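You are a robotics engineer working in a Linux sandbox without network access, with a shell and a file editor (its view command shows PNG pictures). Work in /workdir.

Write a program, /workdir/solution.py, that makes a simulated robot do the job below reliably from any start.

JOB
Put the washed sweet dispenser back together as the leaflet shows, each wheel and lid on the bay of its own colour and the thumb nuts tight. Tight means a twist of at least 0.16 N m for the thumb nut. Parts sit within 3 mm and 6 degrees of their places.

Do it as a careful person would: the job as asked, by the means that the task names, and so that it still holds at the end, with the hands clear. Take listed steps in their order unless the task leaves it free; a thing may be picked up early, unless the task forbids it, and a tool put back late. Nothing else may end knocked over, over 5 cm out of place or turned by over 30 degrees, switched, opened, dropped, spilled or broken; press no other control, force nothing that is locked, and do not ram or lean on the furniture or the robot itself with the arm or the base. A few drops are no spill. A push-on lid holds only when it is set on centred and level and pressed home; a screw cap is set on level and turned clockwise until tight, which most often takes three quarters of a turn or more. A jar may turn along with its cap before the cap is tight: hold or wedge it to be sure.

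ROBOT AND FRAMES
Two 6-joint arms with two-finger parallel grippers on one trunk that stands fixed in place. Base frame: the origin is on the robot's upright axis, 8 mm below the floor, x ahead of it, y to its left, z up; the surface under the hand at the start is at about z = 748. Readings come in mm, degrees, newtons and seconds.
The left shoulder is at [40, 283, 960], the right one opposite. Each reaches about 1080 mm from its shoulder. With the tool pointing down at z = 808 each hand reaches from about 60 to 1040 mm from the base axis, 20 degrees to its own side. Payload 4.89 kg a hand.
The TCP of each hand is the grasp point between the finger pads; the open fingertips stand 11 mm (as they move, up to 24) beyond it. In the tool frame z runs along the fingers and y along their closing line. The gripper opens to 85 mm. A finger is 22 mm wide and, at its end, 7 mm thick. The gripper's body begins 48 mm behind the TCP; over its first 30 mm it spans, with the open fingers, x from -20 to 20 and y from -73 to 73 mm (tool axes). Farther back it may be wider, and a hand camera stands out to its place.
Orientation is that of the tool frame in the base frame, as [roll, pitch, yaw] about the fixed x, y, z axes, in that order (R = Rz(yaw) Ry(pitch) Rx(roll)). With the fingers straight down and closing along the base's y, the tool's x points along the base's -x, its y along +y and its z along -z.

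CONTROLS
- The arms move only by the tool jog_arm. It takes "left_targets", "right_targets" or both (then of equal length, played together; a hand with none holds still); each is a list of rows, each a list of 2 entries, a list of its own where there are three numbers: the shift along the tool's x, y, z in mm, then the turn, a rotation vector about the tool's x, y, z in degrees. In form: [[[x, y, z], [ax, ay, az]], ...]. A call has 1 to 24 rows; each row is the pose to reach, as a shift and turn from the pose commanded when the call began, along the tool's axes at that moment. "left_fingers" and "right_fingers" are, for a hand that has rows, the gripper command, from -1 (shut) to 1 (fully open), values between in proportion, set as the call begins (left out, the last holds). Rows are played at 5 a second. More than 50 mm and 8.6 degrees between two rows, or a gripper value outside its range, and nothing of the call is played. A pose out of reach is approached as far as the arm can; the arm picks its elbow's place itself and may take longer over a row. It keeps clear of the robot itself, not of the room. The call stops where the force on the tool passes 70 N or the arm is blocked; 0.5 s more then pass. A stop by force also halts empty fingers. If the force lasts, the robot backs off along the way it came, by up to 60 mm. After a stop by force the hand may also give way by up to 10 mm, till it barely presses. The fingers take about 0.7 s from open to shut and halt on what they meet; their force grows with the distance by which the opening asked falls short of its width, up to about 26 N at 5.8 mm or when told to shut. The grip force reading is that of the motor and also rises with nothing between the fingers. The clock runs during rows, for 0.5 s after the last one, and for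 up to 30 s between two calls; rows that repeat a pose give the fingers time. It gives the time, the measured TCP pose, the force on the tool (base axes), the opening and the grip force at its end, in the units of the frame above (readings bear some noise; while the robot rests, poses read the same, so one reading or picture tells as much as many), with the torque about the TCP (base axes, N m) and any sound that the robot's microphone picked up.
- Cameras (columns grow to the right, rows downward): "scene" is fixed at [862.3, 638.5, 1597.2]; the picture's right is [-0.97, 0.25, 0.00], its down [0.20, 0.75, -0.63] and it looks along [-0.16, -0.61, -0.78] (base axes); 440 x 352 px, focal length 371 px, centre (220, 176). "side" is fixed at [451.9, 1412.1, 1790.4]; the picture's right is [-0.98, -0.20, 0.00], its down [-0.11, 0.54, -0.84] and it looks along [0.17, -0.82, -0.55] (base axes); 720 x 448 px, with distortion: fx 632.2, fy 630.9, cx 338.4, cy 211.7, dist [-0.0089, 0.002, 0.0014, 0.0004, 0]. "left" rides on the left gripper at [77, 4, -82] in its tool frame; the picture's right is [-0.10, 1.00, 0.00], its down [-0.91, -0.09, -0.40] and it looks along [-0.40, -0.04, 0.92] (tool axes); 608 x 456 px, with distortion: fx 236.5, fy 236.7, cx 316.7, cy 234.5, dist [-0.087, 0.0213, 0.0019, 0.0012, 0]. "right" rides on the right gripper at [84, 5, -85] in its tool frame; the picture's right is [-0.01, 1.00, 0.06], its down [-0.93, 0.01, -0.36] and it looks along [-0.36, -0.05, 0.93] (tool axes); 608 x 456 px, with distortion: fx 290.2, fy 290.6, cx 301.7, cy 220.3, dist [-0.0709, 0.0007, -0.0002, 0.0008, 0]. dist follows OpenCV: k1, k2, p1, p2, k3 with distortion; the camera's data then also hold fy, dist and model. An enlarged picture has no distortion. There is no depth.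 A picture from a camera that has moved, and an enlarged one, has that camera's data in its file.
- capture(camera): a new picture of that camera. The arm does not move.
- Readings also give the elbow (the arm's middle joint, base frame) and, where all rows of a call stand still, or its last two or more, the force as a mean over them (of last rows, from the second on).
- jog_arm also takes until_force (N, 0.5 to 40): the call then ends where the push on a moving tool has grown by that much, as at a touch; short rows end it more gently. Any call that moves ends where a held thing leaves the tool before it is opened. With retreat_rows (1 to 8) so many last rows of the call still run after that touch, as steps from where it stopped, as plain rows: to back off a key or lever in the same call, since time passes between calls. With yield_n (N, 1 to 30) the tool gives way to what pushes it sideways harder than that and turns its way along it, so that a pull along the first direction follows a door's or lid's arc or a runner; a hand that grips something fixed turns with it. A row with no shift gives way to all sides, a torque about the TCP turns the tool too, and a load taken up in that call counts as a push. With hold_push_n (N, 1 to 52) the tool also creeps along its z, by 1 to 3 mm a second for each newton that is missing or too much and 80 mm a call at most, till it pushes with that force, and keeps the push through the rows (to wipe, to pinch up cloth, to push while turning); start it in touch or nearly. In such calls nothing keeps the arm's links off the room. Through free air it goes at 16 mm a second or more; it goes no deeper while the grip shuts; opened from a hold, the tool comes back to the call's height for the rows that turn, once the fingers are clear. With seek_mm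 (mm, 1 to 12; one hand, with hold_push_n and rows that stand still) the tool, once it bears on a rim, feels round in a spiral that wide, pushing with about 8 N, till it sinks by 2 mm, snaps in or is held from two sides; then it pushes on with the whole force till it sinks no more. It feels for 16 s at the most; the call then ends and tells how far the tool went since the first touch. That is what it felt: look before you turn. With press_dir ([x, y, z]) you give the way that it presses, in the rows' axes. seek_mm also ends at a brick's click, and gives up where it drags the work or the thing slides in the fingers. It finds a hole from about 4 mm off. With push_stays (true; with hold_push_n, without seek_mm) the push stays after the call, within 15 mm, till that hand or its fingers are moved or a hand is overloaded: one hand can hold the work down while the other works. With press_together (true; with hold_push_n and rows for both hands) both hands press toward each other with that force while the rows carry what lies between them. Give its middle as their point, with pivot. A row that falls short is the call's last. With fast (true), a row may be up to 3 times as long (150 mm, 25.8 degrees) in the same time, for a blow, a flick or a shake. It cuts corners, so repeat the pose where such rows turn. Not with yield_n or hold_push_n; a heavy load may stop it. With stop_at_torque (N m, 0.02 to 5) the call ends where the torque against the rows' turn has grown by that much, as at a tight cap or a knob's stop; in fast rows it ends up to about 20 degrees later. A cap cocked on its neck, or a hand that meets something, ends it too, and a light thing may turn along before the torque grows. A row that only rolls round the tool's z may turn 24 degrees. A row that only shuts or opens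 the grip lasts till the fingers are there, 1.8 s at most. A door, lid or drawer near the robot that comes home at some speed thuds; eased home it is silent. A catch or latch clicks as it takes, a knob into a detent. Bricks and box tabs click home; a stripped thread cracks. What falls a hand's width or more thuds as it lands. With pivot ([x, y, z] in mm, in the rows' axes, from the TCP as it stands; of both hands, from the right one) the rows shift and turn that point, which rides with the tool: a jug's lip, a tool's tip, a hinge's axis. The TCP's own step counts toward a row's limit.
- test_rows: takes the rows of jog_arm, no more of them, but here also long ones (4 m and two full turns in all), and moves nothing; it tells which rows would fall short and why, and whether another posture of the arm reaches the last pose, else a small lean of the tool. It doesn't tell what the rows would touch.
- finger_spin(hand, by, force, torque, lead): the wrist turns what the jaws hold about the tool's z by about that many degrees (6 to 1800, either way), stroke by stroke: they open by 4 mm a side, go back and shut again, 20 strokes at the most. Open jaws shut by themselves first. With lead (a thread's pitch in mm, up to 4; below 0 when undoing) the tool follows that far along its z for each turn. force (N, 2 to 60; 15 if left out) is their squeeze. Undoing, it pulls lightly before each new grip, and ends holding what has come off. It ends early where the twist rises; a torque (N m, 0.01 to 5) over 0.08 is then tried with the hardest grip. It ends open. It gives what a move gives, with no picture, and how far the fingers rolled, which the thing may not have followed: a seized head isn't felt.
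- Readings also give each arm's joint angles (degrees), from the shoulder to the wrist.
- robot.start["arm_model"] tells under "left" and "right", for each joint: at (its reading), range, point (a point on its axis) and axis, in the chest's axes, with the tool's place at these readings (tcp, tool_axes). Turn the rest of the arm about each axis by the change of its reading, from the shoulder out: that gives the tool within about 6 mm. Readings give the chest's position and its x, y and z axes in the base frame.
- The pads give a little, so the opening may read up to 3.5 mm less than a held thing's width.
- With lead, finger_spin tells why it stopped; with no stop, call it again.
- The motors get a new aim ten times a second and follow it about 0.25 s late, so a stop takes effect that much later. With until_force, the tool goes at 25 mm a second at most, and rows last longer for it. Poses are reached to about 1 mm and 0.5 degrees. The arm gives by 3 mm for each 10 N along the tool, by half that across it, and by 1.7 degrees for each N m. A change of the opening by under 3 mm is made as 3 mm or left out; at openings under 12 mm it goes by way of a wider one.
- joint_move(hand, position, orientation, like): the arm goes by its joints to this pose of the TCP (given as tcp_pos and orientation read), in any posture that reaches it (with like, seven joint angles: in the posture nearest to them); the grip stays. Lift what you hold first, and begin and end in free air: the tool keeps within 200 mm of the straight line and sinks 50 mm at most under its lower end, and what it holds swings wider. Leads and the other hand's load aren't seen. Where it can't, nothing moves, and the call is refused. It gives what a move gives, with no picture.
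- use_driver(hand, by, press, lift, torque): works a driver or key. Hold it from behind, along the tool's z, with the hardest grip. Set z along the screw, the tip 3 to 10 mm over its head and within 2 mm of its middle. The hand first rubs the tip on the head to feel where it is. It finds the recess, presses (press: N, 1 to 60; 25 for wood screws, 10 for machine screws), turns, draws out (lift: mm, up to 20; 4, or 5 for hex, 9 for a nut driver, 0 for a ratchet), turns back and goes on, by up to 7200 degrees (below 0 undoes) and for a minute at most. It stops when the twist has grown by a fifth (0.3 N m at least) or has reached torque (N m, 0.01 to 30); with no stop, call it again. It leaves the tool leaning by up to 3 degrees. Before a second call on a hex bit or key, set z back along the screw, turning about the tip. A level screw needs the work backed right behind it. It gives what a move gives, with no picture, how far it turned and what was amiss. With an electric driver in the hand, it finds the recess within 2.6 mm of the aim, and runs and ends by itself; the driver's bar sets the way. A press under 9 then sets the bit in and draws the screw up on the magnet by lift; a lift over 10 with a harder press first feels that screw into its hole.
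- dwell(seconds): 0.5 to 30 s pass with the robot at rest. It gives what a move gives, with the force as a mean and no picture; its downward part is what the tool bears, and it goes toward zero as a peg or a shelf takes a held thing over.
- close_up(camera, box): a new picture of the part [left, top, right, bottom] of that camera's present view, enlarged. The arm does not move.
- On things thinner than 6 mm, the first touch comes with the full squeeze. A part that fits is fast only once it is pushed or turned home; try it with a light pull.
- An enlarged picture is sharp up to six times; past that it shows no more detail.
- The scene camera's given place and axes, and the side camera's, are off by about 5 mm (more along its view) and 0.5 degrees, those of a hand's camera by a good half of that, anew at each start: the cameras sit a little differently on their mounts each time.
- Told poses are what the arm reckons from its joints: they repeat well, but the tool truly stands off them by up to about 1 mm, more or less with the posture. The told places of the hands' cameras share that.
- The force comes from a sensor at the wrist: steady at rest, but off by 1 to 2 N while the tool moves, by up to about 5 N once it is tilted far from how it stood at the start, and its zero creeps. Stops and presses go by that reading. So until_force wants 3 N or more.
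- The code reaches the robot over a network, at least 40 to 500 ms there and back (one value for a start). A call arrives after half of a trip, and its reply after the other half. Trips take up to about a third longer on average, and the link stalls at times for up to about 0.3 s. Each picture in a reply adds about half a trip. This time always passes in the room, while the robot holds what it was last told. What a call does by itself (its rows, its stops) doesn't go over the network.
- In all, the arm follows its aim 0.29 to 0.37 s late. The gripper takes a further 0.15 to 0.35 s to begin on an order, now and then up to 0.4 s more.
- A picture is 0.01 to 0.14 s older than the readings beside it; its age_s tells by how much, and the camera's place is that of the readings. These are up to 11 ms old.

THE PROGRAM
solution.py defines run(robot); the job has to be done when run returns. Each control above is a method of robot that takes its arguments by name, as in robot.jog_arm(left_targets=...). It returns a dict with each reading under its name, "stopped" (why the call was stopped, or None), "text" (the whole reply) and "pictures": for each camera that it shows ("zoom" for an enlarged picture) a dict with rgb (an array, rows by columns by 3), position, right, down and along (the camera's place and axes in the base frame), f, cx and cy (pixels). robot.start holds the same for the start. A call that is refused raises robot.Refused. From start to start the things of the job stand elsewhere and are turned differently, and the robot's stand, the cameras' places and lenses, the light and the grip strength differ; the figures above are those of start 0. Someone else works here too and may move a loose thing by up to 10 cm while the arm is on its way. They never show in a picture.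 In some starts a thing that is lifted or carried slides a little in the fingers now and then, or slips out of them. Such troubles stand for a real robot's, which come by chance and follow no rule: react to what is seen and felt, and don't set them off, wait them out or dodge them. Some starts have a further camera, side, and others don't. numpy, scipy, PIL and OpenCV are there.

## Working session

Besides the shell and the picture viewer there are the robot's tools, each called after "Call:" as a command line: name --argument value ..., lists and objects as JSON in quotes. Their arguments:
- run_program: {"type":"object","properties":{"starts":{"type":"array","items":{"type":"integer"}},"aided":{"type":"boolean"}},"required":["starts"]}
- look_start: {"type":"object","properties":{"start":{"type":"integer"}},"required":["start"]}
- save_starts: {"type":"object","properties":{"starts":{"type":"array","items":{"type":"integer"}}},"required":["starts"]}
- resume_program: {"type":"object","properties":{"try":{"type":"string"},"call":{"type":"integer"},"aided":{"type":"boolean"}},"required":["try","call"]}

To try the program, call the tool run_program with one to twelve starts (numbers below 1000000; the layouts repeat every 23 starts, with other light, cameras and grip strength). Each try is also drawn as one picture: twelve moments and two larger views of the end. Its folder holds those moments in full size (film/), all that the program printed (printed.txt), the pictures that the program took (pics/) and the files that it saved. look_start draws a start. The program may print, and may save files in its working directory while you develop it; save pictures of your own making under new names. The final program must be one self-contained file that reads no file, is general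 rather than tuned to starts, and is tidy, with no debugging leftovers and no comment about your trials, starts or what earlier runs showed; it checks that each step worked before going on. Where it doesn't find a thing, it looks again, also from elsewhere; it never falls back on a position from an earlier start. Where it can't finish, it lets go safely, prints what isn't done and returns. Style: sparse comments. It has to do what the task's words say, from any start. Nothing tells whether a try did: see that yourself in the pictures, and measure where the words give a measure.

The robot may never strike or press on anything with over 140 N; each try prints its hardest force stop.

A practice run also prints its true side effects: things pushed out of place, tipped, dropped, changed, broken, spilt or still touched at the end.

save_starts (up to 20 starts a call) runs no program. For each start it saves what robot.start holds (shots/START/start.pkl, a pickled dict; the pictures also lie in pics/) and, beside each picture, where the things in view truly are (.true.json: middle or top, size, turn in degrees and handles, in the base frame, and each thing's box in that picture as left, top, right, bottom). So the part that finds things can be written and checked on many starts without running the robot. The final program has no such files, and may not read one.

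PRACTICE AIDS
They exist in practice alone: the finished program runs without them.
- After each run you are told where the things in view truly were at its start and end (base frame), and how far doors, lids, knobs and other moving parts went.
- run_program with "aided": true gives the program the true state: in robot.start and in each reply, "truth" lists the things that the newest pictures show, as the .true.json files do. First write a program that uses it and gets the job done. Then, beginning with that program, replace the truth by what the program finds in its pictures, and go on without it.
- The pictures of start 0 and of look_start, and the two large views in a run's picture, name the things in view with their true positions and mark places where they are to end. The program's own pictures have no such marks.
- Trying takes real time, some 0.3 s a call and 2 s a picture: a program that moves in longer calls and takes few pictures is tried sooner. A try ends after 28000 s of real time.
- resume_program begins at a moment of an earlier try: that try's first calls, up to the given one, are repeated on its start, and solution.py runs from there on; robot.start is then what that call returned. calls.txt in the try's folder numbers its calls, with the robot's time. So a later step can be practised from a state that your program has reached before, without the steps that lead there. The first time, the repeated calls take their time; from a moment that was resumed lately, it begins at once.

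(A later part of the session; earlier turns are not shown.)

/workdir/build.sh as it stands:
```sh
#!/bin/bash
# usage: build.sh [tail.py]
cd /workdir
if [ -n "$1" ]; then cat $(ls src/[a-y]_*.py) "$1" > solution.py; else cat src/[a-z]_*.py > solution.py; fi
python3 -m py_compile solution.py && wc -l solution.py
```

```bash
cd /workdir && cat src/a_geometry.py src/f_parts.py
```

```text
"""Reassembles the sweet dispenser: cups, spouts, wheels, hoppers, lids, thumb nuts.

Lengths are in mm and angles in degrees. A tool pose is (x, y, z, heading, tilt): heading is
the direction of the camera's side, and tilt leans the fingers that way about their closing line.
"""
import heapq
from contextlib import suppress
from dataclasses import dataclass, replace
from functools import cached_property, lru_cache
from itertools import combinations, permutations

import cv2
import numpy as np
from scipy.optimize import least_squares
from scipy.spatial.transform import Rotation

UP, UPRIGHT = np.array([0.0, 0.0, 1.0]), Rotation.identity()
COLOURS, HUES = ("red", "yellow", "green"), np.array([2.0, 52.0, 132.0])
STEPS = ("cup", "spout", "wheel", "hopper", "lid", "nut")

# The dispenser at scale 1. Its frame starts on the table under the middle ring: x to the back, y to the left.
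PITCH = 90.2
PLATE_TOP, RING_TOP, RING_RADIUS = 8.9, 15.3, 26.9
BLOCK_FRONT, BLOCK_BACK, BLOCK_TOP, BLOCK_END = 39.3, 114.5, 88.1, 135.7
RAIL_FRONT, RAIL_TOP, RAIL_SIDE = 30.7, 80.2, 21.7
ROD_X, ROD_RADIUS, ROD_TOP = 76.6, 4.1, 228.5

MAT_HALF = np.array([300.0, 360.0])
LEAFLET_HALF_WIDTH, LEAFLET_SLANT, LEAFLET_LEAN = 200.0, 283.0, Rotation.from_euler("y", 30, degrees=True)
USUAL_TABLE_Z = 745.0
HAND_PICTURE = (608, 456)


@dataclass(frozen=True)
class Kind:
    radius: float
    height: float
    width: float  # between the pads
    pad_low: float  # the pads' lowest point, above the part's foot
    bite: float  # how high the fingertips may end in a stretched grip
    seat: tuple  # x, z and yaw of its foot on the dispenser
    mouth: float  # z at which its foot meets the ring, block or rod
    proof: float  # the edge support from which it counts as seen


KINDS = {
    "cup": Kind(23.9, 36.0, 47.4, 19.0, 29.0, (0.0, PLATE_TOP, 0), RING_TOP, 0.48),
    "spout": Kind(27.0, 33.8, 22.4, 7.0, 19.0, (14.9, 52.5, 0), BLOCK_TOP, 0.55),
    "wheel": Kind(31.2, 19.1, 61.4, 2.5, 10.0, (ROD_X, 88.7, 30), ROD_TOP, 0.67),
    "hopper": Kind(30.2, 90.3, 60.4, 65.0, 78.0, (ROD_X, 107.8, 0), ROD_TOP, 0.35),
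    "lid": Kind(30.7, 24.3, 61.4, 7.5, 9.0, (ROD_X, 190.9, 0), ROD_TOP, 0.73),
    "nut": Kind(16.0, 17.1, 30.8, 2.5, 9.0, (ROD_X, 215.3, 0), ROD_TOP, 0.72),
}


class Trouble(Exception):
    """A step did not go as planned."""


class Impasse(Trouble):
    """A part can't be found or can't be taken."""


def wrap(angle, period=360.0):
    return (angle + period / 2) % period - period / 2


def unit(v):
    return v / np.maximum(np.linalg.norm(v, axis=-1, keepdims=True), 1e-9)


def level(heading):
    a = np.radians(heading)
    return np.stack([np.cos(a), np.sin(a), np.zeros_like(a)], -1)


def heading_of(v):
    return np.degrees(np.arctan2(v[..., 1], v[..., 0]))


def turned(yaw):
    ahead = level(np.asarray(yaw, float))
    return np.stack([ahead, np.cross(UP, ahead), np.broadcast_to(UP, ahead.shape)], -1)


def tip_of(lie):
    return np.degrees(np.arctan2(*lie.apply(UP)[::2]))


def grid(*axes):
    return np.stack(np.meshgrid(*axes, indexing="ij"), -1).reshape(-1, len(axes)).astype(float)


def tool_axes(pose):
    side, tilt = level(pose[..., 3]), np.radians(pose[..., 4:5])
    x = side * np.cos(tilt) + UP * np.sin(tilt)
    z = side * np.sin(tilt) - UP * np.cos(tilt)
    return np.stack([x, np.cross(z, x), z], -1)


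def raised(pose, by):
    return pose + np.array([0, 0, by, 0, 0])


@dataclass
class Frame:
    origin: np.ndarray
    yaw: float
    scale: float = 1.0

    def at(self, local):
        return self.origin + self.scale * np.asarray(local, float) @ turned(self.yaw).T

    def local(self, point):
        return (point - self.origin) @ turned(self.yaw) / self.scale


@dataclass(eq=False)
class Part:
    kind: str
    foot: np.ndarray
    yaw: float = 0.0
    colour: str = None
    score: float = 0.0
    bay: int = None
    lie: Rotation = UPRIGHT  # how it is tipped, before the yaw

    @property
    def axes(self):
        return turned(self.yaw) @ self.lie.as_matrix()

    @property
    def fallen(self):
        return self.axes[2, 2] < 0.7

    def middle(self, scale):
        return self.foot + KINDS[self.kind].height * scale / 2 * self.axes[:, 2]

    def moved(self, change, scale):
        """The part after a shift and a turn (a rotation vector) about its middle."""
        axes = Rotation.from_rotvec(change[3:], degrees=True).as_matrix() @ self.axes
        yaw = self.yaw + change[5]
        part = replace(self, yaw=yaw, lie=Rotation.from_matrix(turned(yaw).T @ axes))
        return replace(part, foot=self.foot + change[:3] + self.middle(scale) - part.middle(scale))


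def bay_y(bay):
    return PITCH * (1 - bay)


# ---------------------------------------------------------------- seeing the parts

# Sections (radius, z) of the round parts; the nut's rim has twelve flats.
SECTIONS = {
    "cup": [(0, 0), (20.4, 0), (23.85, 36), (20.6, 36), (18.3, 4), (0, 4)],
    "wheel": [(8.2, 0), (30.7, 0), (30.7, 19.1), (8.2, 19.1), (5, 14.3), (5, 4.8)],
    "hopper": [(8.2, 0), (30.2, 0), (30.2, 90.3), (28, 90.3), (26.8, 5.3), (5, 5.3)],
    "lid": [(8.2, 0), (23.7, 0), (25.7, 2), (25.7, 7.3), (30.7, 7.3), (30.7, 16.9), (14.8, 24.3), (5, 24.3), (5, 3.2)],
    "nut": [(5.8, 0), (9.6, 0), (9.6, 5.3), (15.4, 5.3), (15.4, 17.1), (4.4, 17.1), (4.4, 1.3)],
}
POCKET_CIRCLE, POCKET_RADIUS = 18.55, 6.7
# The spout is two prisms along y: (outline in x and z, half width).
SPOUT = [([(21.5, 0), (24.5, 0), (24.5, 33.8), (21.5, 33.8)], 16.35),
         ([(-13, 0), (21.5, 0), (21.5, 31.7), (1.9, 31.7), (-13, 18.9)], 10.9)]
SPOUT_PLATE = 21.5
SPOUT_BITES = [(-2.0, 19.0, 22.4, 0), (5.75, 11.0, 37.5, 90)]  # across and along: x, z, width, heading
FACES = {"wheel": (27.5, 19), "lid": (23, 20.5), "nut": (10, 17), "spout": (7, 28), "cup": (22, 36), "hopper": (18, 5)}
ON_TABLE = np.eye(6)[[0, 1, 5]]
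# How else a part can rest: turned about its own axis, then tipped about y.
RESTS = {"cup": [(0, 85.5), (0, 180)], "wheel": [(0, 90)], "spout": [(0, 90), (99, 90), (-99, 90), (0, 186), (0, 221)]}
LIES = {kind: [UPRIGHT, *Rotation.from_euler("zy", RESTS.get(kind, [(0, 90), (0, 180)]), degrees=True)] for kind in STEPS}


def sides(outline):
    return zip(outline, outline[1:] + outline[:1])


def within(outline, x, z):
    crossings = [((z0 > z) != (z1 > z)) & (x < x0 + (x1 - x0) * (z - z0) / (z1 - z0))
                 for (x0, z0), (x1, z1) in sides(outline) if z0 != z1]
    return np.logical_xor.reduce(crossings)


def inside(kind, points):
    x, y, z = np.moveaxis(points, -1, 0)
    if kind == "spout":
        return np.any([(abs(y) < half) & within(outline, x, z) for outline, half in SPOUT], 0)
    return within(SECTIONS[kind], np.hypot(x, y) + 0.05, z)


@lru_cache(maxsize=None)
def creases(kind, step):
    """Samples of a part's sharp edges, in its own frame."""
    def rim(centre, radius):
        if kind == "nut" and radius > 10:
            return polygon(centre + radius / np.cos(np.radians(15)) * level(np.arange(15, 360, 30.0)), step)
        return circle(centre, radius, max(8, int(6 * radius / step)))

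    if kind == "spout":
        edges = [polygon([(x, y, z) for x, z in outline], step) for outline, half in SPOUT for y in (-half, half)]
        edges += [polygon([(x, -half, z), (x, half, z)], step, False) for outline, half in SPOUT for x, z in outline]
    else:
        edges = [rim(z * UP, radius) for radius, z in SECTIONS[kind] if radius]
    if kind == "wheel":
        edges += [rim(POCKET_CIRCLE * out + z * UP, POCKET_RADIUS)
                  for out in level(np.arange(0, 360, 120.0)) for z in (0, KINDS[kind].height)]
    return np.concatenate(edges, 1)


def outline_points(part, scale):
    return part.foot + scale * creases(part.kind, 12.0)[0] @ part.axes.T


def spread(part, scale):
    return np.linalg.norm((outline_points(part, scale) - part.middle(scale))[:, :2], axis=1).max()


def resting(part, spot, scale):
    """The part, turned as it is, on the table with its middle over a spot."""
    under = np.r_[part.middle(scale)[:2], outline_points(part, scale)[:, 2].min()]
    return replace(part, foot=part.foot + spot - under)


def looks_alike(part):
    """The turn after which a part looks the same."""
    return 360 if abs(part.axes[2, 2]) < 0.5 else {"spout": 360, "wheel": 120, "nut": 30}.get(part.kind, 1e-6)


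def proven(part):
    return part.score / KINDS[part.kind].proof


def spun(part, turn, scale):
    return part.moved(np.r_[0, 0, 0, 0, 0, turn], scale)


def part_edges(part, eye, scale, step):
    """Samples of the edges that show from eye, in the part's own frame."""
    eye = (eye - part.foot) @ part.axes / scale
    edges = [creases(part.kind, step)]
    for (r0, z0), (r1, z1) in sides(SECTIONS.get(part.kind, [])):
        if z1 > z0 and part.kind != "nut":
            grazing = (r0 + (r1 - r0) * (eye[2] - z0) / (z1 - z0)) / (np.hypot(*eye[:2]) + 1e-6)
            if abs(grazing) < 0.9:
                edges += [polygon([r0 * out + z0 * UP, r1 * out + z1 * UP], step, False)
                          for out in level(heading_of(eye) + np.degrees(np.arccos(grazing)) * np.array([-1, 1]))]
    points, along = edges = np.concatenate(edges, 1)
    sight = unit(eye - points)
    shown = abs((sight * along).sum(1)) < 0.97
    if part.kind != "hopper":
        shown &= ~inside(part.kind, points + np.r_[0.6, 1.5:66:1.5][:, None, None] * sight).any(0)
    return scale * edges[:, shown]


def edge_support(view, part, scale, shifts=np.zeros((1, 3)), blur=0.0):
    """How well the picture's edges follow those of the part at each shift, from 0 to 1."""
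    points, along = part_edges(part, view.origin, scale, 2.0 if blur < 1 else 5.0) @ part.axes.T
    _, normal = in_picture(view, part.foot + points, along)
    uv = view.project((part.foot + shifts)[:, None] + points)
    shown = view.shows(uv)
    col, row = np.moveaxis(np.where(shown[..., None], uv + 0.5, 0).astype(int), -1, 0)
    found = view.grain(max(blur / view.pixel_size(part.middle(scale)), 0.5))[row, col]
    a, b = normal.T
    match = (found[..., 0] * (a * a - b * b) + found[..., 1] * 2 * a * b) * shown
    return match.sum(-1) / np.maximum(shown.sum(-1), 0.75 * len(points))


def fit_part(view, part, scale, freedoms=ON_TABLE, reach=2.0):
    """The part moved along freedoms (rows of a shift and a turn) till its outline lies on edges."""
    edges = part_edges(part, view.origin, scale, 2.0)

    def outline(x):
        trial = part.moved(x @ freedoms, scale)
        points, along = edges @ trial.axes.T
        return [(*in_picture(view, trial.foot + points, along), None)]

    pixel = view.pixel_size(part.middle(scale))
    reaches = [max(round(share * reach / pixel), 2) for share in (1, 0.6, 0.3)]
    x, _ = fit_edges([view], outline, np.zeros(len(freedoms)), np.full(len(freedoms), 5.0), reaches)
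    fitted = part.moved(x @ freedoms, scale)
    return replace(fitted, score=edge_support(view, fitted, scale)[0])


def face_colours(view, part, scale, shifts=np.zeros((1, 3))):
    """How red, yellow, green, dark and glaring the part's face is at each shift."""
    radius, z = FACES[part.kind]
    face = scale * circle(z * UP, radius, 8)[0] @ part.axes.T
    rgb, seen = view.sample((part.foot + shifts)[:, None] + face)
    dark = rgb.max(-1) < 0.85 * np.median(view.rgb[::8, ::8, 2])
    return (np.stack([*colourness(rgb), dark, rgb[..., 0] > 205], -1) * seen[..., None]).sum(1) / np.maximum(seen.sum(1), 1)[:, None]


def colour_suits(kind, colours):
    strongest = colours[:, :3].max(1)
    return {"spout": (colours[:, 3] > 0.6) & (strongest < 0.3), "nut": colours[:, 1] + colours[:, 4] > 0.3,
            "wheel": strongest > 0.25, "lid": strongest > 0.25}.get(kind, strongest < 0.4)


def coloured(view, part, scale):
    if part.kind not in ("wheel", "lid"):
        return part
    rgb, seen = view.sample(part.middle(scale) + scale * circle(0 * UP, 27, 16)[:1] @ part.axes.T)
    r, g, b = rgb[seen].sum(0)
    hue = np.degrees(np.arctan2(np.sqrt(3) * (g - b), 2 * r - g - b))
    return replace(part, colour=COLOURS[np.argmin(abs(wrap(hue - HUES)))])


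def settle_on(view, part, scale, reach, turns=None):
    """The best place and yaw for the part within reach of where it is taken to be."""
    shifts = grid(*[np.arange(-reach, reach + 0.1, 1.5)] * 2, [0])
    trials = [spun(part, turn, scale) for turn in turns or np.arange(0, looks_alike(part), 5 if part.fallen else 10)]
    support = np.array([edge_support(view, trial, scale, shifts, 1.0) for trial in trials])
    starts = [replace(trials[turn], foot=trials[turn].foot + shifts[np.argmax(support[turn])])
              for turn in np.argsort(-support.max(1))[:10 if part.fallen else 1]]
    return max((fit_part(view, start, scale, reach=1.5) for start in starts), key=lambda found: found.score)


def sightings(view, kind, scale, spots):
    """The likeliest upright parts of a kind that the picture shows at some of the spots."""
    spots = spots[view.shows(view.project(spots))]
    support = np.zeros(len(spots))
    cells = (spots[:, :2] // 120) @ [1, 1000]
    for cell in np.unique(cells):
        members = np.flatnonzero(cells == cell)
        centre = spots[members].mean(0)
        for yaw in np.arange(0, looks_alike(Part(kind, centre)), 20):
            part = Part(kind, centre, yaw)
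            here = members[colour_suits(kind, face_colours(view, part, scale, spots[members] - centre))]
            if len(here):
                support[here] = np.maximum(support[here], edge_support(view, part, scale, spots[here] - centre, 1.5))
    found = []
    while len(found) < 6 and support.max(initial=0) > 0.07:
        spot = spots[np.argmax(support)]
        support[np.linalg.norm(spots - spot, axis=1) < 25] = 0
        found.append(coloured(view, settle_on(view, Part(kind, spot), scale, 3.0), scale))
    return found


def distinct(found, scale):
    """The sightings that are proven and don't overlap a better one; the top of a lid looks like a nut."""
    kept = []
    for part in sorted(found, key=lambda part: (part.kind == "nut", KINDS[part.kind].proof - part.score)):
        if proven(part) > 1 and not any(overlap(part, other, scale) for other in kept):
            kept.append(part)
    return kept


def unexplained(view, parts, scale):
    """The sightings that don't borrow their edges from a better one."""
    kept = []
    for part in parts:
        if edge_support(view, part, scale)[0] > 0.85 * KINDS[part.kind].proof:
            kept.append(part)
            if part.kind != "hopper":
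                view.hide(outline_points(part, scale))
    return kept


def same(part, other):
    return part.kind == other.kind and part.fallen == other.fallen and np.linalg.norm(part.foot - other.foot) < 6


def overlap(part, other, scale):
    apart = np.linalg.norm((part.middle(scale) - other.middle(scale))[:2])
    return apart < 0.6 * scale * (KINDS[part.kind].radius + KINDS[other.kind].radius)


def find_in_hand(view, part, scale, axes):
    """The held part after any slide along the pads and turn between them."""
    x, y, z = axes.T
    slides = grid(*[np.arange(-12, 12.1, 1.0)] * 2)
    turns = np.arange(-24, 24.1, 3.0)
    trials = [part.moved(np.r_[0, 0, 0, turn * y], scale) for turn in turns]
    support = np.array([edge_support(view, trial, scale, slides @ [x, z], 0.7) for trial in trials])
    support *= 1 - 0.012 * np.hypot(np.linalg.norm(slides, axis=1), turns[:, None] / 2)
    turn, slide = np.unravel_index(np.argmax(support), support.shape)
    freedoms = np.array([np.r_[x, 0, 0, 0], np.r_[z, 0, 0, 0], np.r_[0, 0, 0, y], np.r_[0.3 * y, 0, 0, 0]])
    unmoved = fit_part(view, part, scale, freedoms, 1.5)
    slid = fit_part(view, replace(trials[turn], foot=trials[turn].foot + slides[slide] @ [x, z]), scale, freedoms, 1.5)
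    best = slid if slid.score > 1.1 * unmoved.score else unmoved
    return replace(best, foot=best.foot - ((best.foot - part.foot) @ y) * y)
```

```bash
cd /workdir && ls runs/030_start169; cat runs/030_start169/printed.txt | head -50; wc runs/030_start169/trace.txt; cat tmp/x_trace.py tmp/mk_resume.py tmp/rr.py tmp/x_resume.py
```

```text
calls.txt
film
film.png
pics
printed.txt
rec.pkl
solution.py
trace.txt
[60] Setback: the right arm was stopped: stopped in row 10 (right hand): the held thing left the tool; the commanded pose is now the measured one.
[244] Setback: the cup did not go into its place.
[446] Setback: the cup did not go into its place.
[636] Setback: the cup did not go into its place.
[802] Setback: the cup is not where it was.
[977] Setback: a cup was not found.
[1120] Setback: a cup was not found.
[1122] Not done: cup of the green bay, spout of the red bay, spout of the yellow bay, spout of the green bay, wheel of the red bay, wheel of the yellow bay, wheel of the green bay, hopper of the red bay, hopper of the yellow bay, hopper of the green bay, lid of the red bay, lid of the yellow bay, lid of the green bay, nut of the red bay, nut of the yellow bay, nut of the green bay.
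rods [[859.0, -23.0], [828.0, -99.0], [798.0, -175.0]] yaw -112 z [760, 798, 824, 874, 919, 938]
  461  6773 35229 runs/030_start169/trace.txt


# ---- dev tracing
import time, re, pickle, traceback, builtins
np.set_printoptions(suppress=True, linewidth=200, precision=1)
YAW = "yaw"; TR = open('trace.txt', 'w'); ST = dict(n=0, t=0, truth=None, bench=None); REC = []
def tr(*a): builtins.print(f"[{ST['n']} {ST['t']:.0f}s]", *a, file=TR, flush=True)
def print(*a): tr('PRINT', *a); builtins.print(f"[{ST['n']}]", *a)
USUAL = ('time_s', 'tcp_pos', 'orientation', 'contact_force', 'mean force', 'wrist_torque', 'width', 'gripper_force', 'joint angles', 'elbow', 'chest', 'truth', 'picture', 'joints allow')
class Spy:
    def __init__(s, r): s.r, s.start, s.Refused = r, r.start, r.Refused
    def __getattr__(s, name):
        def call(**kw):
            ST['n'] += 1
            rep = getattr(s.r, name)(**kw); ST['t'] = rep.get('time_s', ST['t'])
            if rep.get('truth') and name == 'close_up': ST['truth'] = rep['truth']
            odd = [l for l in rep.get('text', '').split('\n') if l.strip() and not any(u in l.split(':')[0] for u in USUAL)]
            if name not in ('close_up', 'capture'):
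                side = kw.get('hand') or ('left' if 'left_targets' in kw else 'right')
                if ST.get('strokes'): tr('   TW', side[0], round(rep[side + '_orientation'][2]), rep[side + '_wrist_torque'][2], np.array(rep[side + '_contact_force']), rep[side + '_width'], ' | '.join(odd)[:60])
                elif odd or 'until_force' in kw or name != 'jog_arm' or side + '_fingers' in kw:
                    tr('  ', name, side[0], np.array(rep[side + '_tcp_pos']), 'F', np.array(rep[side + '_contact_force']), 'w', rep[side + '_width'], ' | '.join(odd)[:330])
            return rep
        return call
def near_truth(p, scale):
    T = ST['truth']
    if not T: return ''
    T = T['things'] if isinstance(T, dict) else T
    t = min(T, key=lambda t: np.linalg.norm(np.array(t['centre']) - p.middle(scale)))
    d = p.middle(scale) - t['centre']
    return f"err {d} tilt {t.get('tilt')} dyaw {wrap(p.yaw - t[YAW] - 90, 360 if p.fallen else 30):.1f}" if np.linalg.norm(d) < 25 else ''
def spy(name, before=None, after=None, owner=None):
    f = getattr(owner, name) if owner else globals()[name]
    def g(*a, **k):
        if before: before(*a, **k)
        r = f(*a, **k)
        if after: after(r, *a, **k)
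        return r
    setattr(owner, name, g) if owner else globals().__setitem__(name, g)
def flat(p): return dict(kind=p.kind, foot=p.foot.copy(), yaw=p.yaw, colour=p.colour, score=p.score, bay=p.bay, lie=p.lie)
def state(b):
    fr = lambda f: f and (f.origin, f.yaw, f.scale)
    return dict(parts=[flat(p) for p in b.parts], base=fr(b.base), mat=fr(b.mat), leaflet=fr(b.leaflet), clutter=b.clutter, colours=b.colours, more=dict(doubts=[], tight=set(b.tight)),
                arms={a.side: (a.slip, fr(a.base), a.pose, a.width) for a in b.arms})
def on_move(b, m):
    REC.append(('move', ST['n'], state(b)))
    tr(f"MOVE {m.part.kind} {m.part.colour} {m.part.foot} -> {m.goal and (m.goal.bay, m.goal.foot.round().tolist())} {m.arm.side} grip {m.grip} cost {m.cost:.0f}")
spy('carry_out', on_move)
def on_hand(r, view, part, scale, axes):
    REC.append(('hand', ST['n'], flat(part), flat(r), scale, axes, np.packbits(view.hidden), view.origin, view.axes))
    tr('  in hand', part.kind, f'{r.score:.2f}', (r.middle(scale) - part.middle(scale)) @ axes, Rotation.from_matrix(axes.T @ r.axes @ part.axes.T @ axes).as_rotvec(degrees=True), near_truth(r, scale))
spy('find_in_hand', after=on_hand)
def on_settle(r, view, part, scale, reach, *a):
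    if reach > 3.5: tr('  seen', part.kind, f'{r.score:.2f}', r.foot - part.foot, near_truth(r, scale))
spy('settle_on', after=on_settle)
def on_lower(r, b, arm, goal, *a):
    h = arm.held(); tr('  down', goal.kind, (h.foot - goal.foot) @ turned(b.base.yaw))
spy('lower', after=on_lower)
def on_survey(r, b, *a, **k):
    ST['bench'] = b; REC.append(('survey', ST['n'], state(b)))
    tr('SURVEY', len(b.parts), b.base, f'leaflet {b.leaflet.scale:.2f}', ' '.join(f"{p.kind[0]}{p.score:.2f}" for p in b.parts if p.bay is None))
spy('survey', after=on_survey, owner=Bench)
spy('zoom', after=lambda r, a, *k: REC.append(('zoom', ST['n'], a.side, a.pose.copy(), a.width)), owner=Arm)
spy('tighten_by_strokes', lambda *a: ST.update(strokes=1), lambda r, *a: (ST.update(strokes=0), tr('STROKES', r)))
plain_run = run
def run(robot):
    REC.append(('start', 0, {k: ({c: {a: b for a, b in p.items() if a != 'rgb'} for c, p in v.items()} if k == 'pictures' else v) for k, v in robot.start.items()}))
    try: (resumed if 'resumed' in globals() else plain_run)(Spy(robot))
    except Exception: print(traceback.format_exc()[-700:])
    finally:
        tr('cpu', time.process_time()); pickle.dump(REC, open('rec.pkl', 'wb')); b = ST['bench']
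        if b: builtins.print('rods', [b.base.at([ROD_X, bay_y(i), 0])[:2].round().tolist() for i in range(3)], 'yaw', round(wrap(b.base.yaw - 90)), 'z', [round(seat_of(k, 0, b.base).middle(b.scale)[2]) for k in STEPS])
def on_exam(r, b, arm, spot, kinds):
    REC.append(('exam', ST['n'], spot, kinds, ST['truth']))
    tr('  EXAM', spot, kinds, [(p.kind, round(tip_of(p.lie)), round(p.yaw), f'{p.score:.2f}', near_truth(p, b.scale)) for p in r])
spy('examine', after=on_exam, owner=Bench)
# usage: mk_resume.py RUNDIR CALL body.py   (body defines go(bench, robot); default: carry on with the job)
import sys,pickle,base64,subprocess,re,zlib
run,call=sys.argv[1],int(sys.argv[2])
R=pickle.load(open(f'/workdir/runs/{run}/rec.pkl','rb'))
st=[r[2] for r in R if r[0]=='start' and 'arm_model' in r[2]]
if st: st=st[0]
else:
    st=pickle.load(open(f"/workdir/shots/{run.split('start')[1]}/start.pkl",'rb'))
    st={k: ({c: {a: b for a, b in p.items() if a != 'rgb'} for c, p in v.items()} if k == 'pictures' else v) for k, v in st.items()}
st.pop('truth',None)
rec=[r for r in R if r[0] in('move','survey') and r[1]<=call][-1]; print('state of',rec[:2])
blob=base64.b64encode(zlib.compress(pickle.dumps((st,rec[2])))).decode()
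body=open(sys.argv[3]).read() if len(sys.argv)>3 else '''def go(b, robot):
    try: return assemble(b)
    except Trouble as e: print('resumed:', e)
    Bench.__init__ = lambda s, r: s.__dict__.update(b.__dict__); plain_run(robot)
'''
open('/workdir/tmp/x_resume.py','w').write(open('/workdir/tmp/x_trace.py').read()+f'''
import base64, zlib
def resumed(robot):
    st, S = pickle.loads(zlib.decompress(base64.b64decode("{blob}")))
    REC[0] = ('start', 0, st); ST['n'] = {call}
    now = robot.start; robot.start = st
    b = Bench.__new__(Bench); b.robot, b.rng = robot, np.random.default_rng(0)
    b.arms = [Arm(robot, s) for s in ('right', 'left')]
    b.parts = [Part(**p) for p in S['parts']]; b.clutter, b.colours, b.surveyed, b.busy, b.room_views = S['clutter'], S['colours'], True, None, []
    b.base, b.mat, b.leaflet = (Frame(*S[k]) for k in ('base', 'mat', 'leaflet')); b.__dict__.update(S.get('more', dict(doubts=[], inspected=set(STEPS[:5]), tight=set())))
    for a in b.arms:
        a.read(now); a.slip, a.base = S['arms'][a.side][0], Frame(*S['arms'][a.side][1])
    b.busy = min(b.arms, key=lambda a: a.position[2]); ST['bench'] = b
    go(b, robot)
'''+body)
subprocess.run(['/workdir/build.sh','tmp/x_resume.py'])
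# offline access to a recorded run
from fake import *
import re,os
class Run:
    def __init__(s,name):
        s.dir=f'/workdir/runs/{name}'; s.n=int(name.split('start')[1]); s.rec=pickle.load(open(s.dir+'/rec.pkl','rb'))
        calls=[int(l.split()[0]) for l in open(s.dir+'/calls.txt') if 'close_up' in l]
        pics=sorted(glob.glob(s.dir+'/pics/*_zoom.png'),key=lambda f:int(os.path.basename(f).split('_')[0]))
        s.pics=dict(zip(calls[-len(pics):],pics))
        st=[r[2] for r in s.rec if r[0]=='start']; s.start=st[0] if st else pickle.load(open(f'/workdir/shots/{s.n}/start.pkl','rb'))
        s.zooms={r[1]:r[2:] for r in s.rec if r[0]=='zoom'}
        s.w=[(int(m[1]),m[2],float(m[3])) for l in open(s.dir+'/trace.txt') if (m:=re.match(r'\[(\d+) \d+s\] +jog_arm (\w).* w ([\d.]+)',l))]
    def bench(s,call):
        S=[r for r in s.rec if r[0] in('move','survey') and r[1]<=call] or [r for r in s.rec if r[0]=='survey'][:1]; S=S[-1][2]
        r=Fake.__new__(Fake); r.start=s.start; r.r={k:v for k,v in s.start.items() if k!='pictures'}; r.t=r.calls=0
        b=Bench.__new__(Bench); b.robot,b.rng=r,np.random.default_rng(0); b.arms=[Arm(r,x) for x in('right','left')]
        b.parts=[Part(**p) for p in S['parts']]; b.clutter,b.colours,b.surveyed,b.busy,b.room_views=S['clutter'],S['colours'],True,None,[]
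        b.base,b.mat,b.leaflet=(Frame(*S[k]) for k in('base','mat','leaflet')); b.__dict__.update(S.get('more',{}))
        for a in b.arms:
            a.slip,base,pose,w=S['arms'][a.side]; a.base=Frame(*base); s.put(a,pose,w)
        return b
    def put(s,a,pose,w):
        r=a.robot.r; r[a.side+'_tcp_pos']=pose[:3]; r[a.side+'_orientation']=Rotation.from_matrix(tool_axes(pose)).as_euler('xyz',degrees=True); r[a.side+'_width']=w; a.read(r)
    def view(s,call,b=None):
        b=b or s.bench(call); f=s.pics[call]; p=json.load(open(f[:-3]+'json')); p['rgb']=cv2.imread(f)[...,::-1].copy()
        if call in s.zooms: side,pose,w=s.zooms[call][:3]; a=b.arms[side[0]=='l']
        else:
            _,side,w=[x for x in s.w if x[0]<call][-1]; a=b.arms[side=='l']
            K=('right','down','along'); ax=np.stack([p[k] for k in K],1)@np.stack([a.mount[k] for k in K],1).T
            pose=np.r_[p['position']-ax@a.eye,heading_of(ax[:,1])+90,np.degrees(np.arctan2(ax[2,0],-ax[2,2]))]
        s.put(a,pose,w); a.robot.close_up=lambda camera,box: dict(pictures=dict(zoom=p)); b.busy=a
        return b,a,a.zoom(a.position,50)
def show(v,parts,scale,im=None,col=(255,0,255)):
    im=bright(v.rgb,.7).copy() if im is None else im
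    for p in parts:
        e=part_edges(p,v.origin,scale,3.0)[0]@p.axes.T; draw(v,v.project(p.foot+e),col,im)
        cv2.putText(im,f'{p.kind[0]}{p.score:.2f}',tuple(v.project(p.foot).astype(int).tolist()),0,.45,(0,0,255),1)
    return im


# ---- dev tracing
import time, re, pickle, traceback, builtins
np.set_printoptions(suppress=True, linewidth=200, precision=1)
YAW = "yaw"; TR = open('trace.txt', 'w'); ST = dict(n=0, t=0, truth=None, bench=None); REC = []
def tr(*a): builtins.print(f"[{ST['n']} {ST['t']:.0f}s]", *a, file=TR, flush=True)
def print(*a): tr('PRINT', *a); builtins.print(f"[{ST['n']}]", *a)
USUAL = ('time_s', 'tcp_pos', 'orientation', 'contact_force', 'mean force', 'wrist_torque', 'width', 'gripper_force', 'joint angles', 'elbow', 'chest', 'truth', 'picture', 'joints allow')
class Spy:
    def __init__(s, r): s.r, s.start, s.Refused = r, r.start, r.Refused
    def __getattr__(s, name):
        def call(**kw):
            ST['n'] += 1
            rep = getattr(s.r, name)(**kw); ST['t'] = rep.get('time_s', ST['t'])
            if rep.get('truth') and name == 'close_up': ST['truth'] = rep['truth']
            odd = [l for l in rep.get('text', '').split('\n') if l.strip() and not any(u in l.split(':')[0] for u in USUAL)]
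            if name not in ('close_up', 'capture'):
                side = kw.get('hand') or ('left' if 'left_targets' in kw else 'right')
                if odd or 'until_force' in kw or name != 'jog_arm' or side + '_fingers' in kw:
                    tr('  ', name, side[0], np.array(rep[side + '_tcp_pos']), 'F', np.array(rep[side + '_contact_force']), 'w', rep[side + '_width'], ' | '.join(odd)[:330])
            return rep
        return call
def near_truth(p, scale):
    T = ST['truth']
    if not T: return ''
    T = T['things'] if isinstance(T, dict) else T
    t = min(T, key=lambda t: np.linalg.norm(np.array(t['centre']) - p.middle(scale)))
    d = p.middle(scale) - t['centre']
    return f"err {d} tilt {t.get('tilt')} dyaw {wrap(p.yaw - t[YAW] - 90, 360 if p.fallen else 30):.1f}" if np.linalg.norm(d) < 25 else ''
def spy(name, before=None, after=None, owner=None):
    f = getattr(owner, name) if owner else globals()[name]
    def g(*a, **k):
        if before: before(*a, **k)
        r = f(*a, **k)
        if after: after(r, *a, **k)
        return r
    setattr(owner, name, g) if owner else globals().__setitem__(name, g)
def flat(p): return dict(kind=p.kind, foot=p.foot.copy(), yaw=p.yaw, colour=p.colour, score=p.score, bay=p.bay, lie=p.lie)
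def state(b):
    fr = lambda f: f and (f.origin, f.yaw, f.scale)
    return dict(parts=[flat(p) for p in b.parts], base=fr(b.base), mat=fr(b.mat), leaflet=fr(b.leaflet), clutter=b.clutter, colours=b.colours, more=dict(doubts=[], tight=set(b.tight)),
                arms={a.side: (a.slip, fr(a.base), a.pose, a.width) for a in b.arms})
def on_move(b, m):
    REC.append(('move', ST['n'], state(b)))
    tr(f"MOVE {m.part.kind} {m.part.colour} {m.part.foot} -> {m.goal and (m.goal.bay, m.goal.foot.round().tolist())} {m.arm.side} grip {m.grip} cost {m.cost:.0f}")
spy('carry_out', on_move)
def on_hand(r, view, part, scale, axes):
    REC.append(('hand', ST['n'], flat(part), flat(r), scale, axes, np.packbits(view.hidden), view.origin, view.axes))
    tr('  in hand', part.kind, f'{r.score:.2f}', (r.middle(scale) - part.middle(scale)) @ axes, Rotation.from_matrix(axes.T @ r.axes @ part.axes.T @ axes).as_rotvec(degrees=True), near_truth(r, scale))
spy('find_in_hand', after=on_hand)
def on_settle(r, view, part, scale, reach, *a):
    if reach > 3.5: tr('  seen', part.kind, f'{r.score:.2f}', r.foot - part.foot, near_truth(r, scale))
spy('settle_on', after=on_settle)
def on_lower(r, b, arm, goal, *a):
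    h = arm.held(); tr('  down', goal.kind, (h.foot - goal.foot) @ turned(b.base.yaw))
spy('lower', after=on_lower)
def on_survey(r, b, *a, **k):
    ST['bench'] = b; REC.append(('survey', ST['n'], state(b)))
    tr('SURVEY', len(b.parts), b.base, f'leaflet {b.leaflet.scale:.2f}', ' '.join(f"{p.kind[0]}{p.score:.2f}" for p in b.parts if p.bay is None))
spy('survey', after=on_survey, owner=Bench)
spy('zoom', after=lambda r, a, *k: REC.append(('zoom', ST['n'], a.side, a.pose.copy(), a.width)), owner=Arm)
plain_run = run
def run(robot):
    REC.append(('start', 0, {k: ({c: {a: b for a, b in p.items() if a != 'rgb'} for c, p in v.items()} if k == 'pictures' else v) for k, v in robot.start.items()}))
    try: (resumed if 'resumed' in globals() else plain_run)(Spy(robot))
    except Exception: print(traceback.format_exc()[-700:])
    finally:
        tr('cpu', time.process_time()); pickle.dump(REC, open('rec.pkl', 'wb')); b = ST['bench']
        if b: builtins.print('rods', [b.base.at([ROD_X, bay_y(i), 0])[:2].round().tolist() for i in range(3)], 'yaw', round(wrap(b.base.yaw - 90)), 'z', [round(seat_of(k, 0, b.base).middle(b.scale)[2]) for k in STEPS])
def on_exam(r, b, arm, spot, kinds):
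    REC.append(('exam', ST['n'], spot, kinds, ST['truth']))
    tr('  EXAM', spot, kinds, [(p.kind, round(tip_of(p.lie)), round(p.yaw), f'{p.score:.2f}', near_truth(p, b.scale)) for p in r])
spy('examine', after=on_exam, owner=Bench)

import base64, zlib
def resumed(robot):
    st, S = pickle.loads(zlib.decompress(base64.b64decode("eJzNWntYE1faD3e02ovaVtS16dNaoUoMF7l42ZkWSuyCrEilK4IYkoEk5DqZ4aZ83AQsDuJlrIV6XdHWdh/beqvY6qR12wW1artWt6t+omLVgmj7+EkVq9+ZM5OQEDJDXf7Y+WMyc857fu/5vZcz75lMme/az+QSeJTQwVSAlTCZzZiaTqZ8CayQoP/yibdEQmgNWJZ1mlQukw/VYzlEFqEyZ5lNoGXB1KkRsvDJ0vAYuSxisjRMHhkpi83khEy4FjMSSkJrMgLBMCAhnyyFJ3jNS6lMQEZFZOWYcBUG5HqlemUKcK0VKDXhFtKjiFZNaKZJY6bKIriGXFwLiOB2XLksjGvXmbRGQqo05uoxK8SKBrPvnZk8XBYJebA/sbySaF4Jps82FYBB0VPZ9siwCFkYkI0ASsE0cG2uxtkyUUAKdIeGh8VwkOA3xi4mahtOTMQ4nJCwdXgZJ/NwLW72kfMdfQwUBd0bxlKBoDERnJ0i2RbOQEDErsduofCwMDYeQiNio2SxrI2mRrNCKg1mJaTAPlqeOT9PoCI2Ck6Xk1AWQt0LwtjuUNAhl3P6MyfDMfA2zM5xsjNp0JqZSVP+XMzSCgl/UMOcI5fOpIMVaPnrDeBoVKCWpcfA8Y0CXZkKWzDqyb4hzI3IKYNgDlRHC0aNcA9nOMYh6naBUU+5hbfoEKdwpxXovNQI9uCVu/iUViDNDZANr8bZsVAN8mMOPBSomz50fgNvmvQg/iKNp24fZZ8KdDlnnbk2fnTRt/ygtU38tIe7pAcnXjWas7otL4k3f/1pHvoptzQRtf/IflJG1Joj3FNIdMxjTinl5IKR/eSVU/iNcM8ujhI0Akt+Km/pXm5v2O2Z7s87yu4E+yjHbJy8oNNyOLbC4/yotZG88OOuCehKFWm1+3yFI9h605GVhUFzixdnxkRd6hgXF9prGdhtb3XIuXS729Uuh2FUoFmrIkgc6GIfRX5WFWbE4GWgY8LUM0bSYC6SATfjmMxA6gmtEseVRTQ1LAvHgO+tBE6qCHoNTflBSZoKMKo5kTV0oqSKjvPKpmvouXRwoleiTxWtkVN+aqLIjLFDvHNi6LeWcb0+lNcMOjk5+U8PwQFPiRKCzn4rbvQ3rDGTklDodmsKCu8bG1EadFN+0B20ZoomnNWmiXTWNQOM3jHyZPy/bu1h7ob9uHNC+03Gbgg42ldtKjAKDKaa84bc3dzBVKa8vqHspV3IzZjXFPjdCwynWqk3GXMFRl/TTbqz7vwFhJtCExNy9Ml/HNjfwY32ygGxXHCWi2VvVSG4y+OCDdwVgbscPpD9lLlwYUUauHAh7ZxdPeV5GhDmZAXayA6/nmeDKkNWDdB+X9WHFYQ+n8Uc/+DE92mdN5GnomYcnPv2J8yA7PedKSvgeNANpMKaQN/x34RAA9T9GxmY/WL3tOQf2vRv5Ok/tF5Bmj5iEiaQ3o2BN6BqTZoC1VY6Ww//glt8Oevp4/i+HPZOmw8zE8wXrDv9aPTjNAbbOjfOmHzqA8ZnSO1zqq5GhJ2t/60E5P6On7+bnY0iLsHjZzCpMT149OFKtVYJLhye+qtxXd2fL0wnKV92xR6wo+Ac95Vwgb7AgkJVHw/UUVep4BvDD33MqLrSX/3jtZvIrDn3R1vP/BUZkKOGjN24MORoJ6L7nFgz2nc7svfpnqNdrWcH6Ci06cKhx9efRT7GNatuLPkIgRl6rLPXUWucHWUdBVdH3lEGV0dVD8xR5/cuXXJy9w5mYWJLwMx31yKhceM6LkWNYaYYt3p97pc9UEe9u+1yavfxH4CjrFp137XPM1+YSYtXco5aXME56sg7A3TUie7Uy9vevcYkbR8KIrrdda5ijtoE4rPxx/PI23HL9Vd7LiLN92tunz1zZYAr0uqMB3H3bpxlOqysg9sYQ1rJzn3ZVx2OKgvnzM85quB95/VIL+XvoKPKYjgnijkKpuzYjciyqvR/fn6ZQFYfLZ3FlMxmOIdNYwboqKbii4qdoxaTJDVEiRuyODngLk0V6zNvJcEVWO32Z7skpaNq/P65zgXWO7AJPNvHQCjwbC/NCP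6/L+tBgTUKomPAdaBQwOxPXhuG8mP5C/hEtb1pLxIyhJ6zsBV1aFeXOSHMKeNbLU86tfavDWuzt7bZH9t+Zramsc8STbbrKEb7m8JsGKQRQNnmR+jurTDtli1eDgdw3Uvy+NFFy3g5wsIV9Fx3qh38nf66e7cD1XzhpFdx4BjlqyzUOmogN+sqmFtOs0Rq/nIpCJt0SoHcfCibde298WI1kEu3yGjG3s302+0Y5JDrX7dbnQY4+lv1YNWBLN/iDozyARW7p83SvAS+Wh9CmEz6LOcqkXFUiQm3/Ov2H/hHHxL2Vrdq0nWWjhrTYV+M1KSzefa/XO18ZuhM89YzoHbmUsa5dv6yHqTTYZBfgSCpMkJ68wsdzYoWX8Q0bf/dmaW53jenbP3nVALFb6Qsf+Mufle3jt8F2gpb+BkUtjplRYWGH50fyfsd5/YVfNL0cDll02/lk8ulu+oZHjwvgc8p7ThuM4JpfvGYTohzOjGf7XrwlSGjB8T2iQ++2VjZ/rvSSWQ0Yu9m+u12tDpgmIgdL8vnhSu50fyNAnnZLVA1PU55pPmNs8azvLEc1pht5VYYzcO+mePIUFeNbvsru2rRCZEkCfdVZiVOwERl73zztEY1eMJp2Nd+OE355phMQsXC3SUf+NL7atH1507v3j+xkyki277fkVjDlRo+RcoCWhMKFhKVUq/EwZZKE+u6qdLMdN9SxQU2T1gUOCzegNDVQIryV5n0JhKnk9ktINjm0boIL4lEFwVOcYFX4r8f+mldOy/qkw32dcmUj16L0dTzVpUWbA2tZiXYFOplBHh4WsEu3CDLwk38OwQqcK79cg0dUt4PT69E32oa6norTioRPG7BanRZNZ3N2lUXzE4yhD29DE6eLbj7pz81BDD16MbW+08sJxNRZwvqwtjxTnSRe1ThJjoEhXR100Fbsm5GHxlrxJHiZ2t4k+hQKPMK2x0PTr+fpGxP94kXJhk/90gSuMVsIglahOd3QdRlU0oJahn1256Rf54vzHPLzGOHkiKtgjyfiPZt31P502DxPD6+63p768czPPP0UZFmMZZBt4O6WizL0Iz15h04SQizlMYvrD8YF8oIsbw9/Q+Znx6/OlgsjcVsnpVO/49CNqrskx3B+iXoqw1ttXHtGpsgyb9JSbVElitIUnP4udO311weLJKdlnV5m42Fn3kmqRIneaBxb/Veugj1P4VP++XLeGGSL45rDw89rxWM1xWkl6W96fpgkazNGB+oj18hlJcFGgxsQ0R4Xky4EHlkVzl658r2rR0BWmGe/vqgVkPDFCeelA+OqWk3sttrS8qjRt0YLLJF55LW/qJXeiaraxb36Lbpqd1Hw5eh1U93/ZbknSOcmwHnjnV2r0t2ZupfhOn1pgJ3ss3RpbnFtzsGi6z2XoDtum+1ANkBhG8jWTkpoaIMPd7QXFlMqoXJTmx5ZVRnNCEYvtfMD6KHXxu0hSjyAvHaltyDAuELnuJqseCNWOvVVLqARPdJCsajuvm2QiGWp9O+GF7xo8JpJdL9wJ76Mj0ZnTN2bOWgxW5TyDMRMfPrBJbcInF3HjvdadgzqxR9rHXVnPfCSeEsHaOoHd7y/RrBJbdy7ejireSVwSI5YlXg6e6RZwVIDiBB190dWVL59wo0zcJMirRqhGP2iGTGtC01LkuRXy6OYUb3/Cykvm2pyx+0/JSujNp9Z1e9QH72iHNNol6btHlTLbr0m63M5bE6VDByicffD4lpKXOO3MP9Ra7k2HOLfxo6aJHrejxi5L6I/XGb5WkzesSYv/3F7OeFndq2bkRZfctLgpGb98riLUUPBq2+FSc5AG/e/2hE6Xt1S9ANkVuGXV2RKrwOhX4YMS8o8u+IkzenePfjzQnqhhdesHYOFtH1q0zpWecveU5RyscoXsanUdP162MplIzuvBNALhR2Z/POvKl30icIPlfCipBtL301aMlJv3Que+Gnbwok52JvUXcaD966sjMjHz1k3lK7vHuOMElj12vPzvwsTJAkoi2+uLZx0PYqa37yPnyqRPWfkVREkRvu/rwUzS9qUI67iwuTfO5Uz679wRMFSW7Lnbe8PGfQCtyJP5TP2flqvjtJjPLNVloxgbcSxzJ3HkqorEArvmgNH309xZWa04xLY1t+3ZBs32Y6dXwn6f6keX0XR6WGpnwMSqG3IPPOaBbv2r0UpR8+kL6YEm4T1PcA5/Q5XtkA/AA9pszRY0I6VEfeTNryrxr0i2cbiulZKtuy97XIr0vcdYzxSXr9w4e4O6dvI+6GP/P1zw5OASo9SRAYzr76cXmIwMNqcwOA7ZsLOOREMG33URZu1OxzfokJNeDSTaLM4gF3Ub4QrkkMV2J+JFy9KK7BA26bIK5WFFfnAXdOhRBujihurgdc6f8I4a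pEcdWe7FAihLtIFFf5SH5LF8XNeCTcN0Rx0x4JN0kUd44nXEH7oqK48Z7yWBBXKoor94B7slwIV46K4UrdFy7Y/qRgXsSL4qIecNsE17M5orhJHnCF18k0Udw3POAKrw8Zorjpj4SrFMVd5AHXXCaEqxbFVXnAXSmImyuKm+MB96Qgrk4UV+sBVy6IaxDF1XvAXbRECNcsimvyhFsogFtmEcW1eMIVXCetfXAxUKXAf3/gH1Tcphe+s2E3TKAONLD/B7H/W/mrTWQ2/BuL8iPgBy71NEn5KnED//Ug99VLsHt95c/VV3JLqreiaN0dpO7TndcffyCx3ag5deCrr/ci70dn9hgfszF17YraS6v2IsX47cOXNm6H5ajnam1D5tslCVUVaOO9KQ2/nk1BU55YsC862b1ai8pckXO/vwr0nuHA6rPbHBWo5y9Y4Mc+5fnc53PDy23w9+Fq9OUg/anc6hy06sMvJ65vaEb6aob/M6bO4zQTNP8tmICBVo+etb649TdknDllwoLuh8jIHnrYgYTbTNdK78tPmQ8wxM/ei7ws1Yi0ZNjxQ1Nw+NGO7iC7DznMnr72ZitdzzzgR1l7SrmPlv6p4XjMX4U2TlFVTuxItX39gq7pxLFQNwv24UGS1bTs/wGmnA+H")))
    REC[0] = ('start', 0, st); ST['n'] = 50
    now = robot.start; robot.start = st
    b = Bench.__new__(Bench); b.robot, b.rng = robot, np.random.default_rng(0)
    b.arms = [Arm(robot, s) for s in ('right', 'left')]
    b.parts = [Part(**p) for p in S['parts']]; b.clutter, b.colours, b.surveyed, b.busy, b.room_views = S['clutter'], S['colours'], True, None, []
    b.base, b.mat, b.leaflet = (Frame(*S[k]) for k in ('base', 'mat', 'leaflet')); b.__dict__.update(S.get('more', dict(doubts=[], inspected=set(STEPS[:5]), tight=set())))
    for a in b.arms:
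        a.read(now); a.slip, a.base = S['arms'][a.side][0], Frame(*S['arms'][a.side][1])
    b.busy = min(b.arms, key=lambda a: a.position[2]); ST['bench'] = b
    go(b, robot)
def joints(a, poses):
    L = a.model.solve(poses)[4][..., :3]; k = L[:, 29]; inward = unit(L[:, 29] - L[:, 24]); z = tool_axes(poses)[..., 2]
    return dict(elbow=L[:, 10], near=k - 127 * inward, knuckle=k, wrist=poses[:, :3] - 242 * z, flange=poses[:, :3] - 142 * z)
def seg(p, a, b):
    t = (((p - a) * (b - a)).sum(-1) / ((b - a) ** 2).sum(-1)); return np.linalg.norm(p - a - t.clip(0, 1)[..., None] * (b - a), axis=-1), t
LINKS = dict(fore=('elbow', 'near'), w1=('near', 'knuckle'), w2=('knuckle', 'wrist'), w3=('wrist', 'flange'))
def probes(b, a):
    rng = np.random.default_rng(1); out = []
    room = b.obstacles(a, parked=True); rods = [a.base.at([ROD_X, bay_y(i), ROD_TOP]) for i in range(3)]
    for name, t, n in (('w1', .6, 1), ('w1', 1, 1), ('w1', 1.25, 1), ('w2', -.3, 1), ('w2', .5, 1), ('w2', 1., 1), ('w2', 1.3, 1), ('w3', -.15, 1), ('w3', .4, 1), ('w3', .8, 1), ('fore', .8, 1), ('fore', .45, 1)):
        best = None
        for r, rod in enumerate(rods):
            P = np.c_[np.tile(rod, (600, 1)), rng.uniform(0, 360, 600), rng.uniform(-50, 85, 600)]
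            for _ in range(12):
                J = joints(a, P); p, q = (J[k] for k in LINKS[name]); P[:, :3] += rod + 30 * UP - (p + t * (q - p))
            for _ in range(8):
                J = joints(a, P); P[:, 2] += (58 if name == 'fore' else 40) - seg(rod, *(J[k] for k in LINKS[name]))[0]
            J = joints(a, P); g = survey_poses(a.model, room, P, a.shape())[0]; g[:, 35 + 2 * r] = 40
            fore = np.min([seg(x, J['elbow'], J['near'])[0] for i, x in enumerate(rods) if name != 'fore' or i != r], 0)
            d, tt = seg(rod, *(J[k] for k in LINKS[name]))
            low = np.min([seg(rod - h * UP, *(J[k] for k in LINKS[m]))[0] - (0 if m == name else 0) for h in (0, 10, 20, 40, 80) for m in LINKS], 0)
            hand = room.gaps(a.model.placed(P, a.shape()[a.shape()[:, 2] > -130])).min(1)
            up = survey_poses(a.model, room, raised(P, 130), a.shape())[0].min(1)
            merit = np.min([g.min(1) - 12, fore - 74, 10 * (low - 39), hand - 12, up - 20, 5 + 0 * d], 0) - 10 * abs(tt - t)
            i = np.argmax(merit)
            if best is None or merit[i] > best[0]: best = (merit[i], name, t, P[i], rod, tt[i])
        if best[0] > -2: out.append(best)
    return out
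def go(b, robot):
    a = b.by_nearness()[0]; b.take_turn(a)
    for merit, name, t, P, rod, tt in probes(b, a):
        try: b.travel(a, raised(P, 130))
        except Trouble as e: print(name, t, e); continue
        gap = lambda h: seg(rod, *(joints(a, raised(P, h)[None])[k] for k in LINKS[name]))[0][0]
        top = next(h for h in range(0, 130, 2) if gap(h) > (74 if name == 'fore' else 68))
        a.line(raised(P, top), step=10, rest=2, until_force=6); f0 = a.force; hit = ''
        for h in range(top, -1, -2):
            rep = robot.jog_arm(**{a.side + '_targets': [[list(np.round(-2 * UP @ a.axes, 3)), [0, 0, 0]]] * 2}); a.read(rep)
            hit = ' '.join(l for l in rep['text'].split('\n') if 'leant' in l) or ('force' if np.linalg.norm(a.force - f0) > 4 else '') or ('off' if np.linalg.norm(a.position - raised(P, h - 2)[:3]) > 3.5 else '')
            if hit: break
        J = joints(a, a.pose[None])
        print(name, t, a.pose[3:], {m: [round(float(x[0]), 1) for x in seg(rod, *(J[k] for k in LINKS[m]))] for m in LINKS}, hit)
        a.rise()
```

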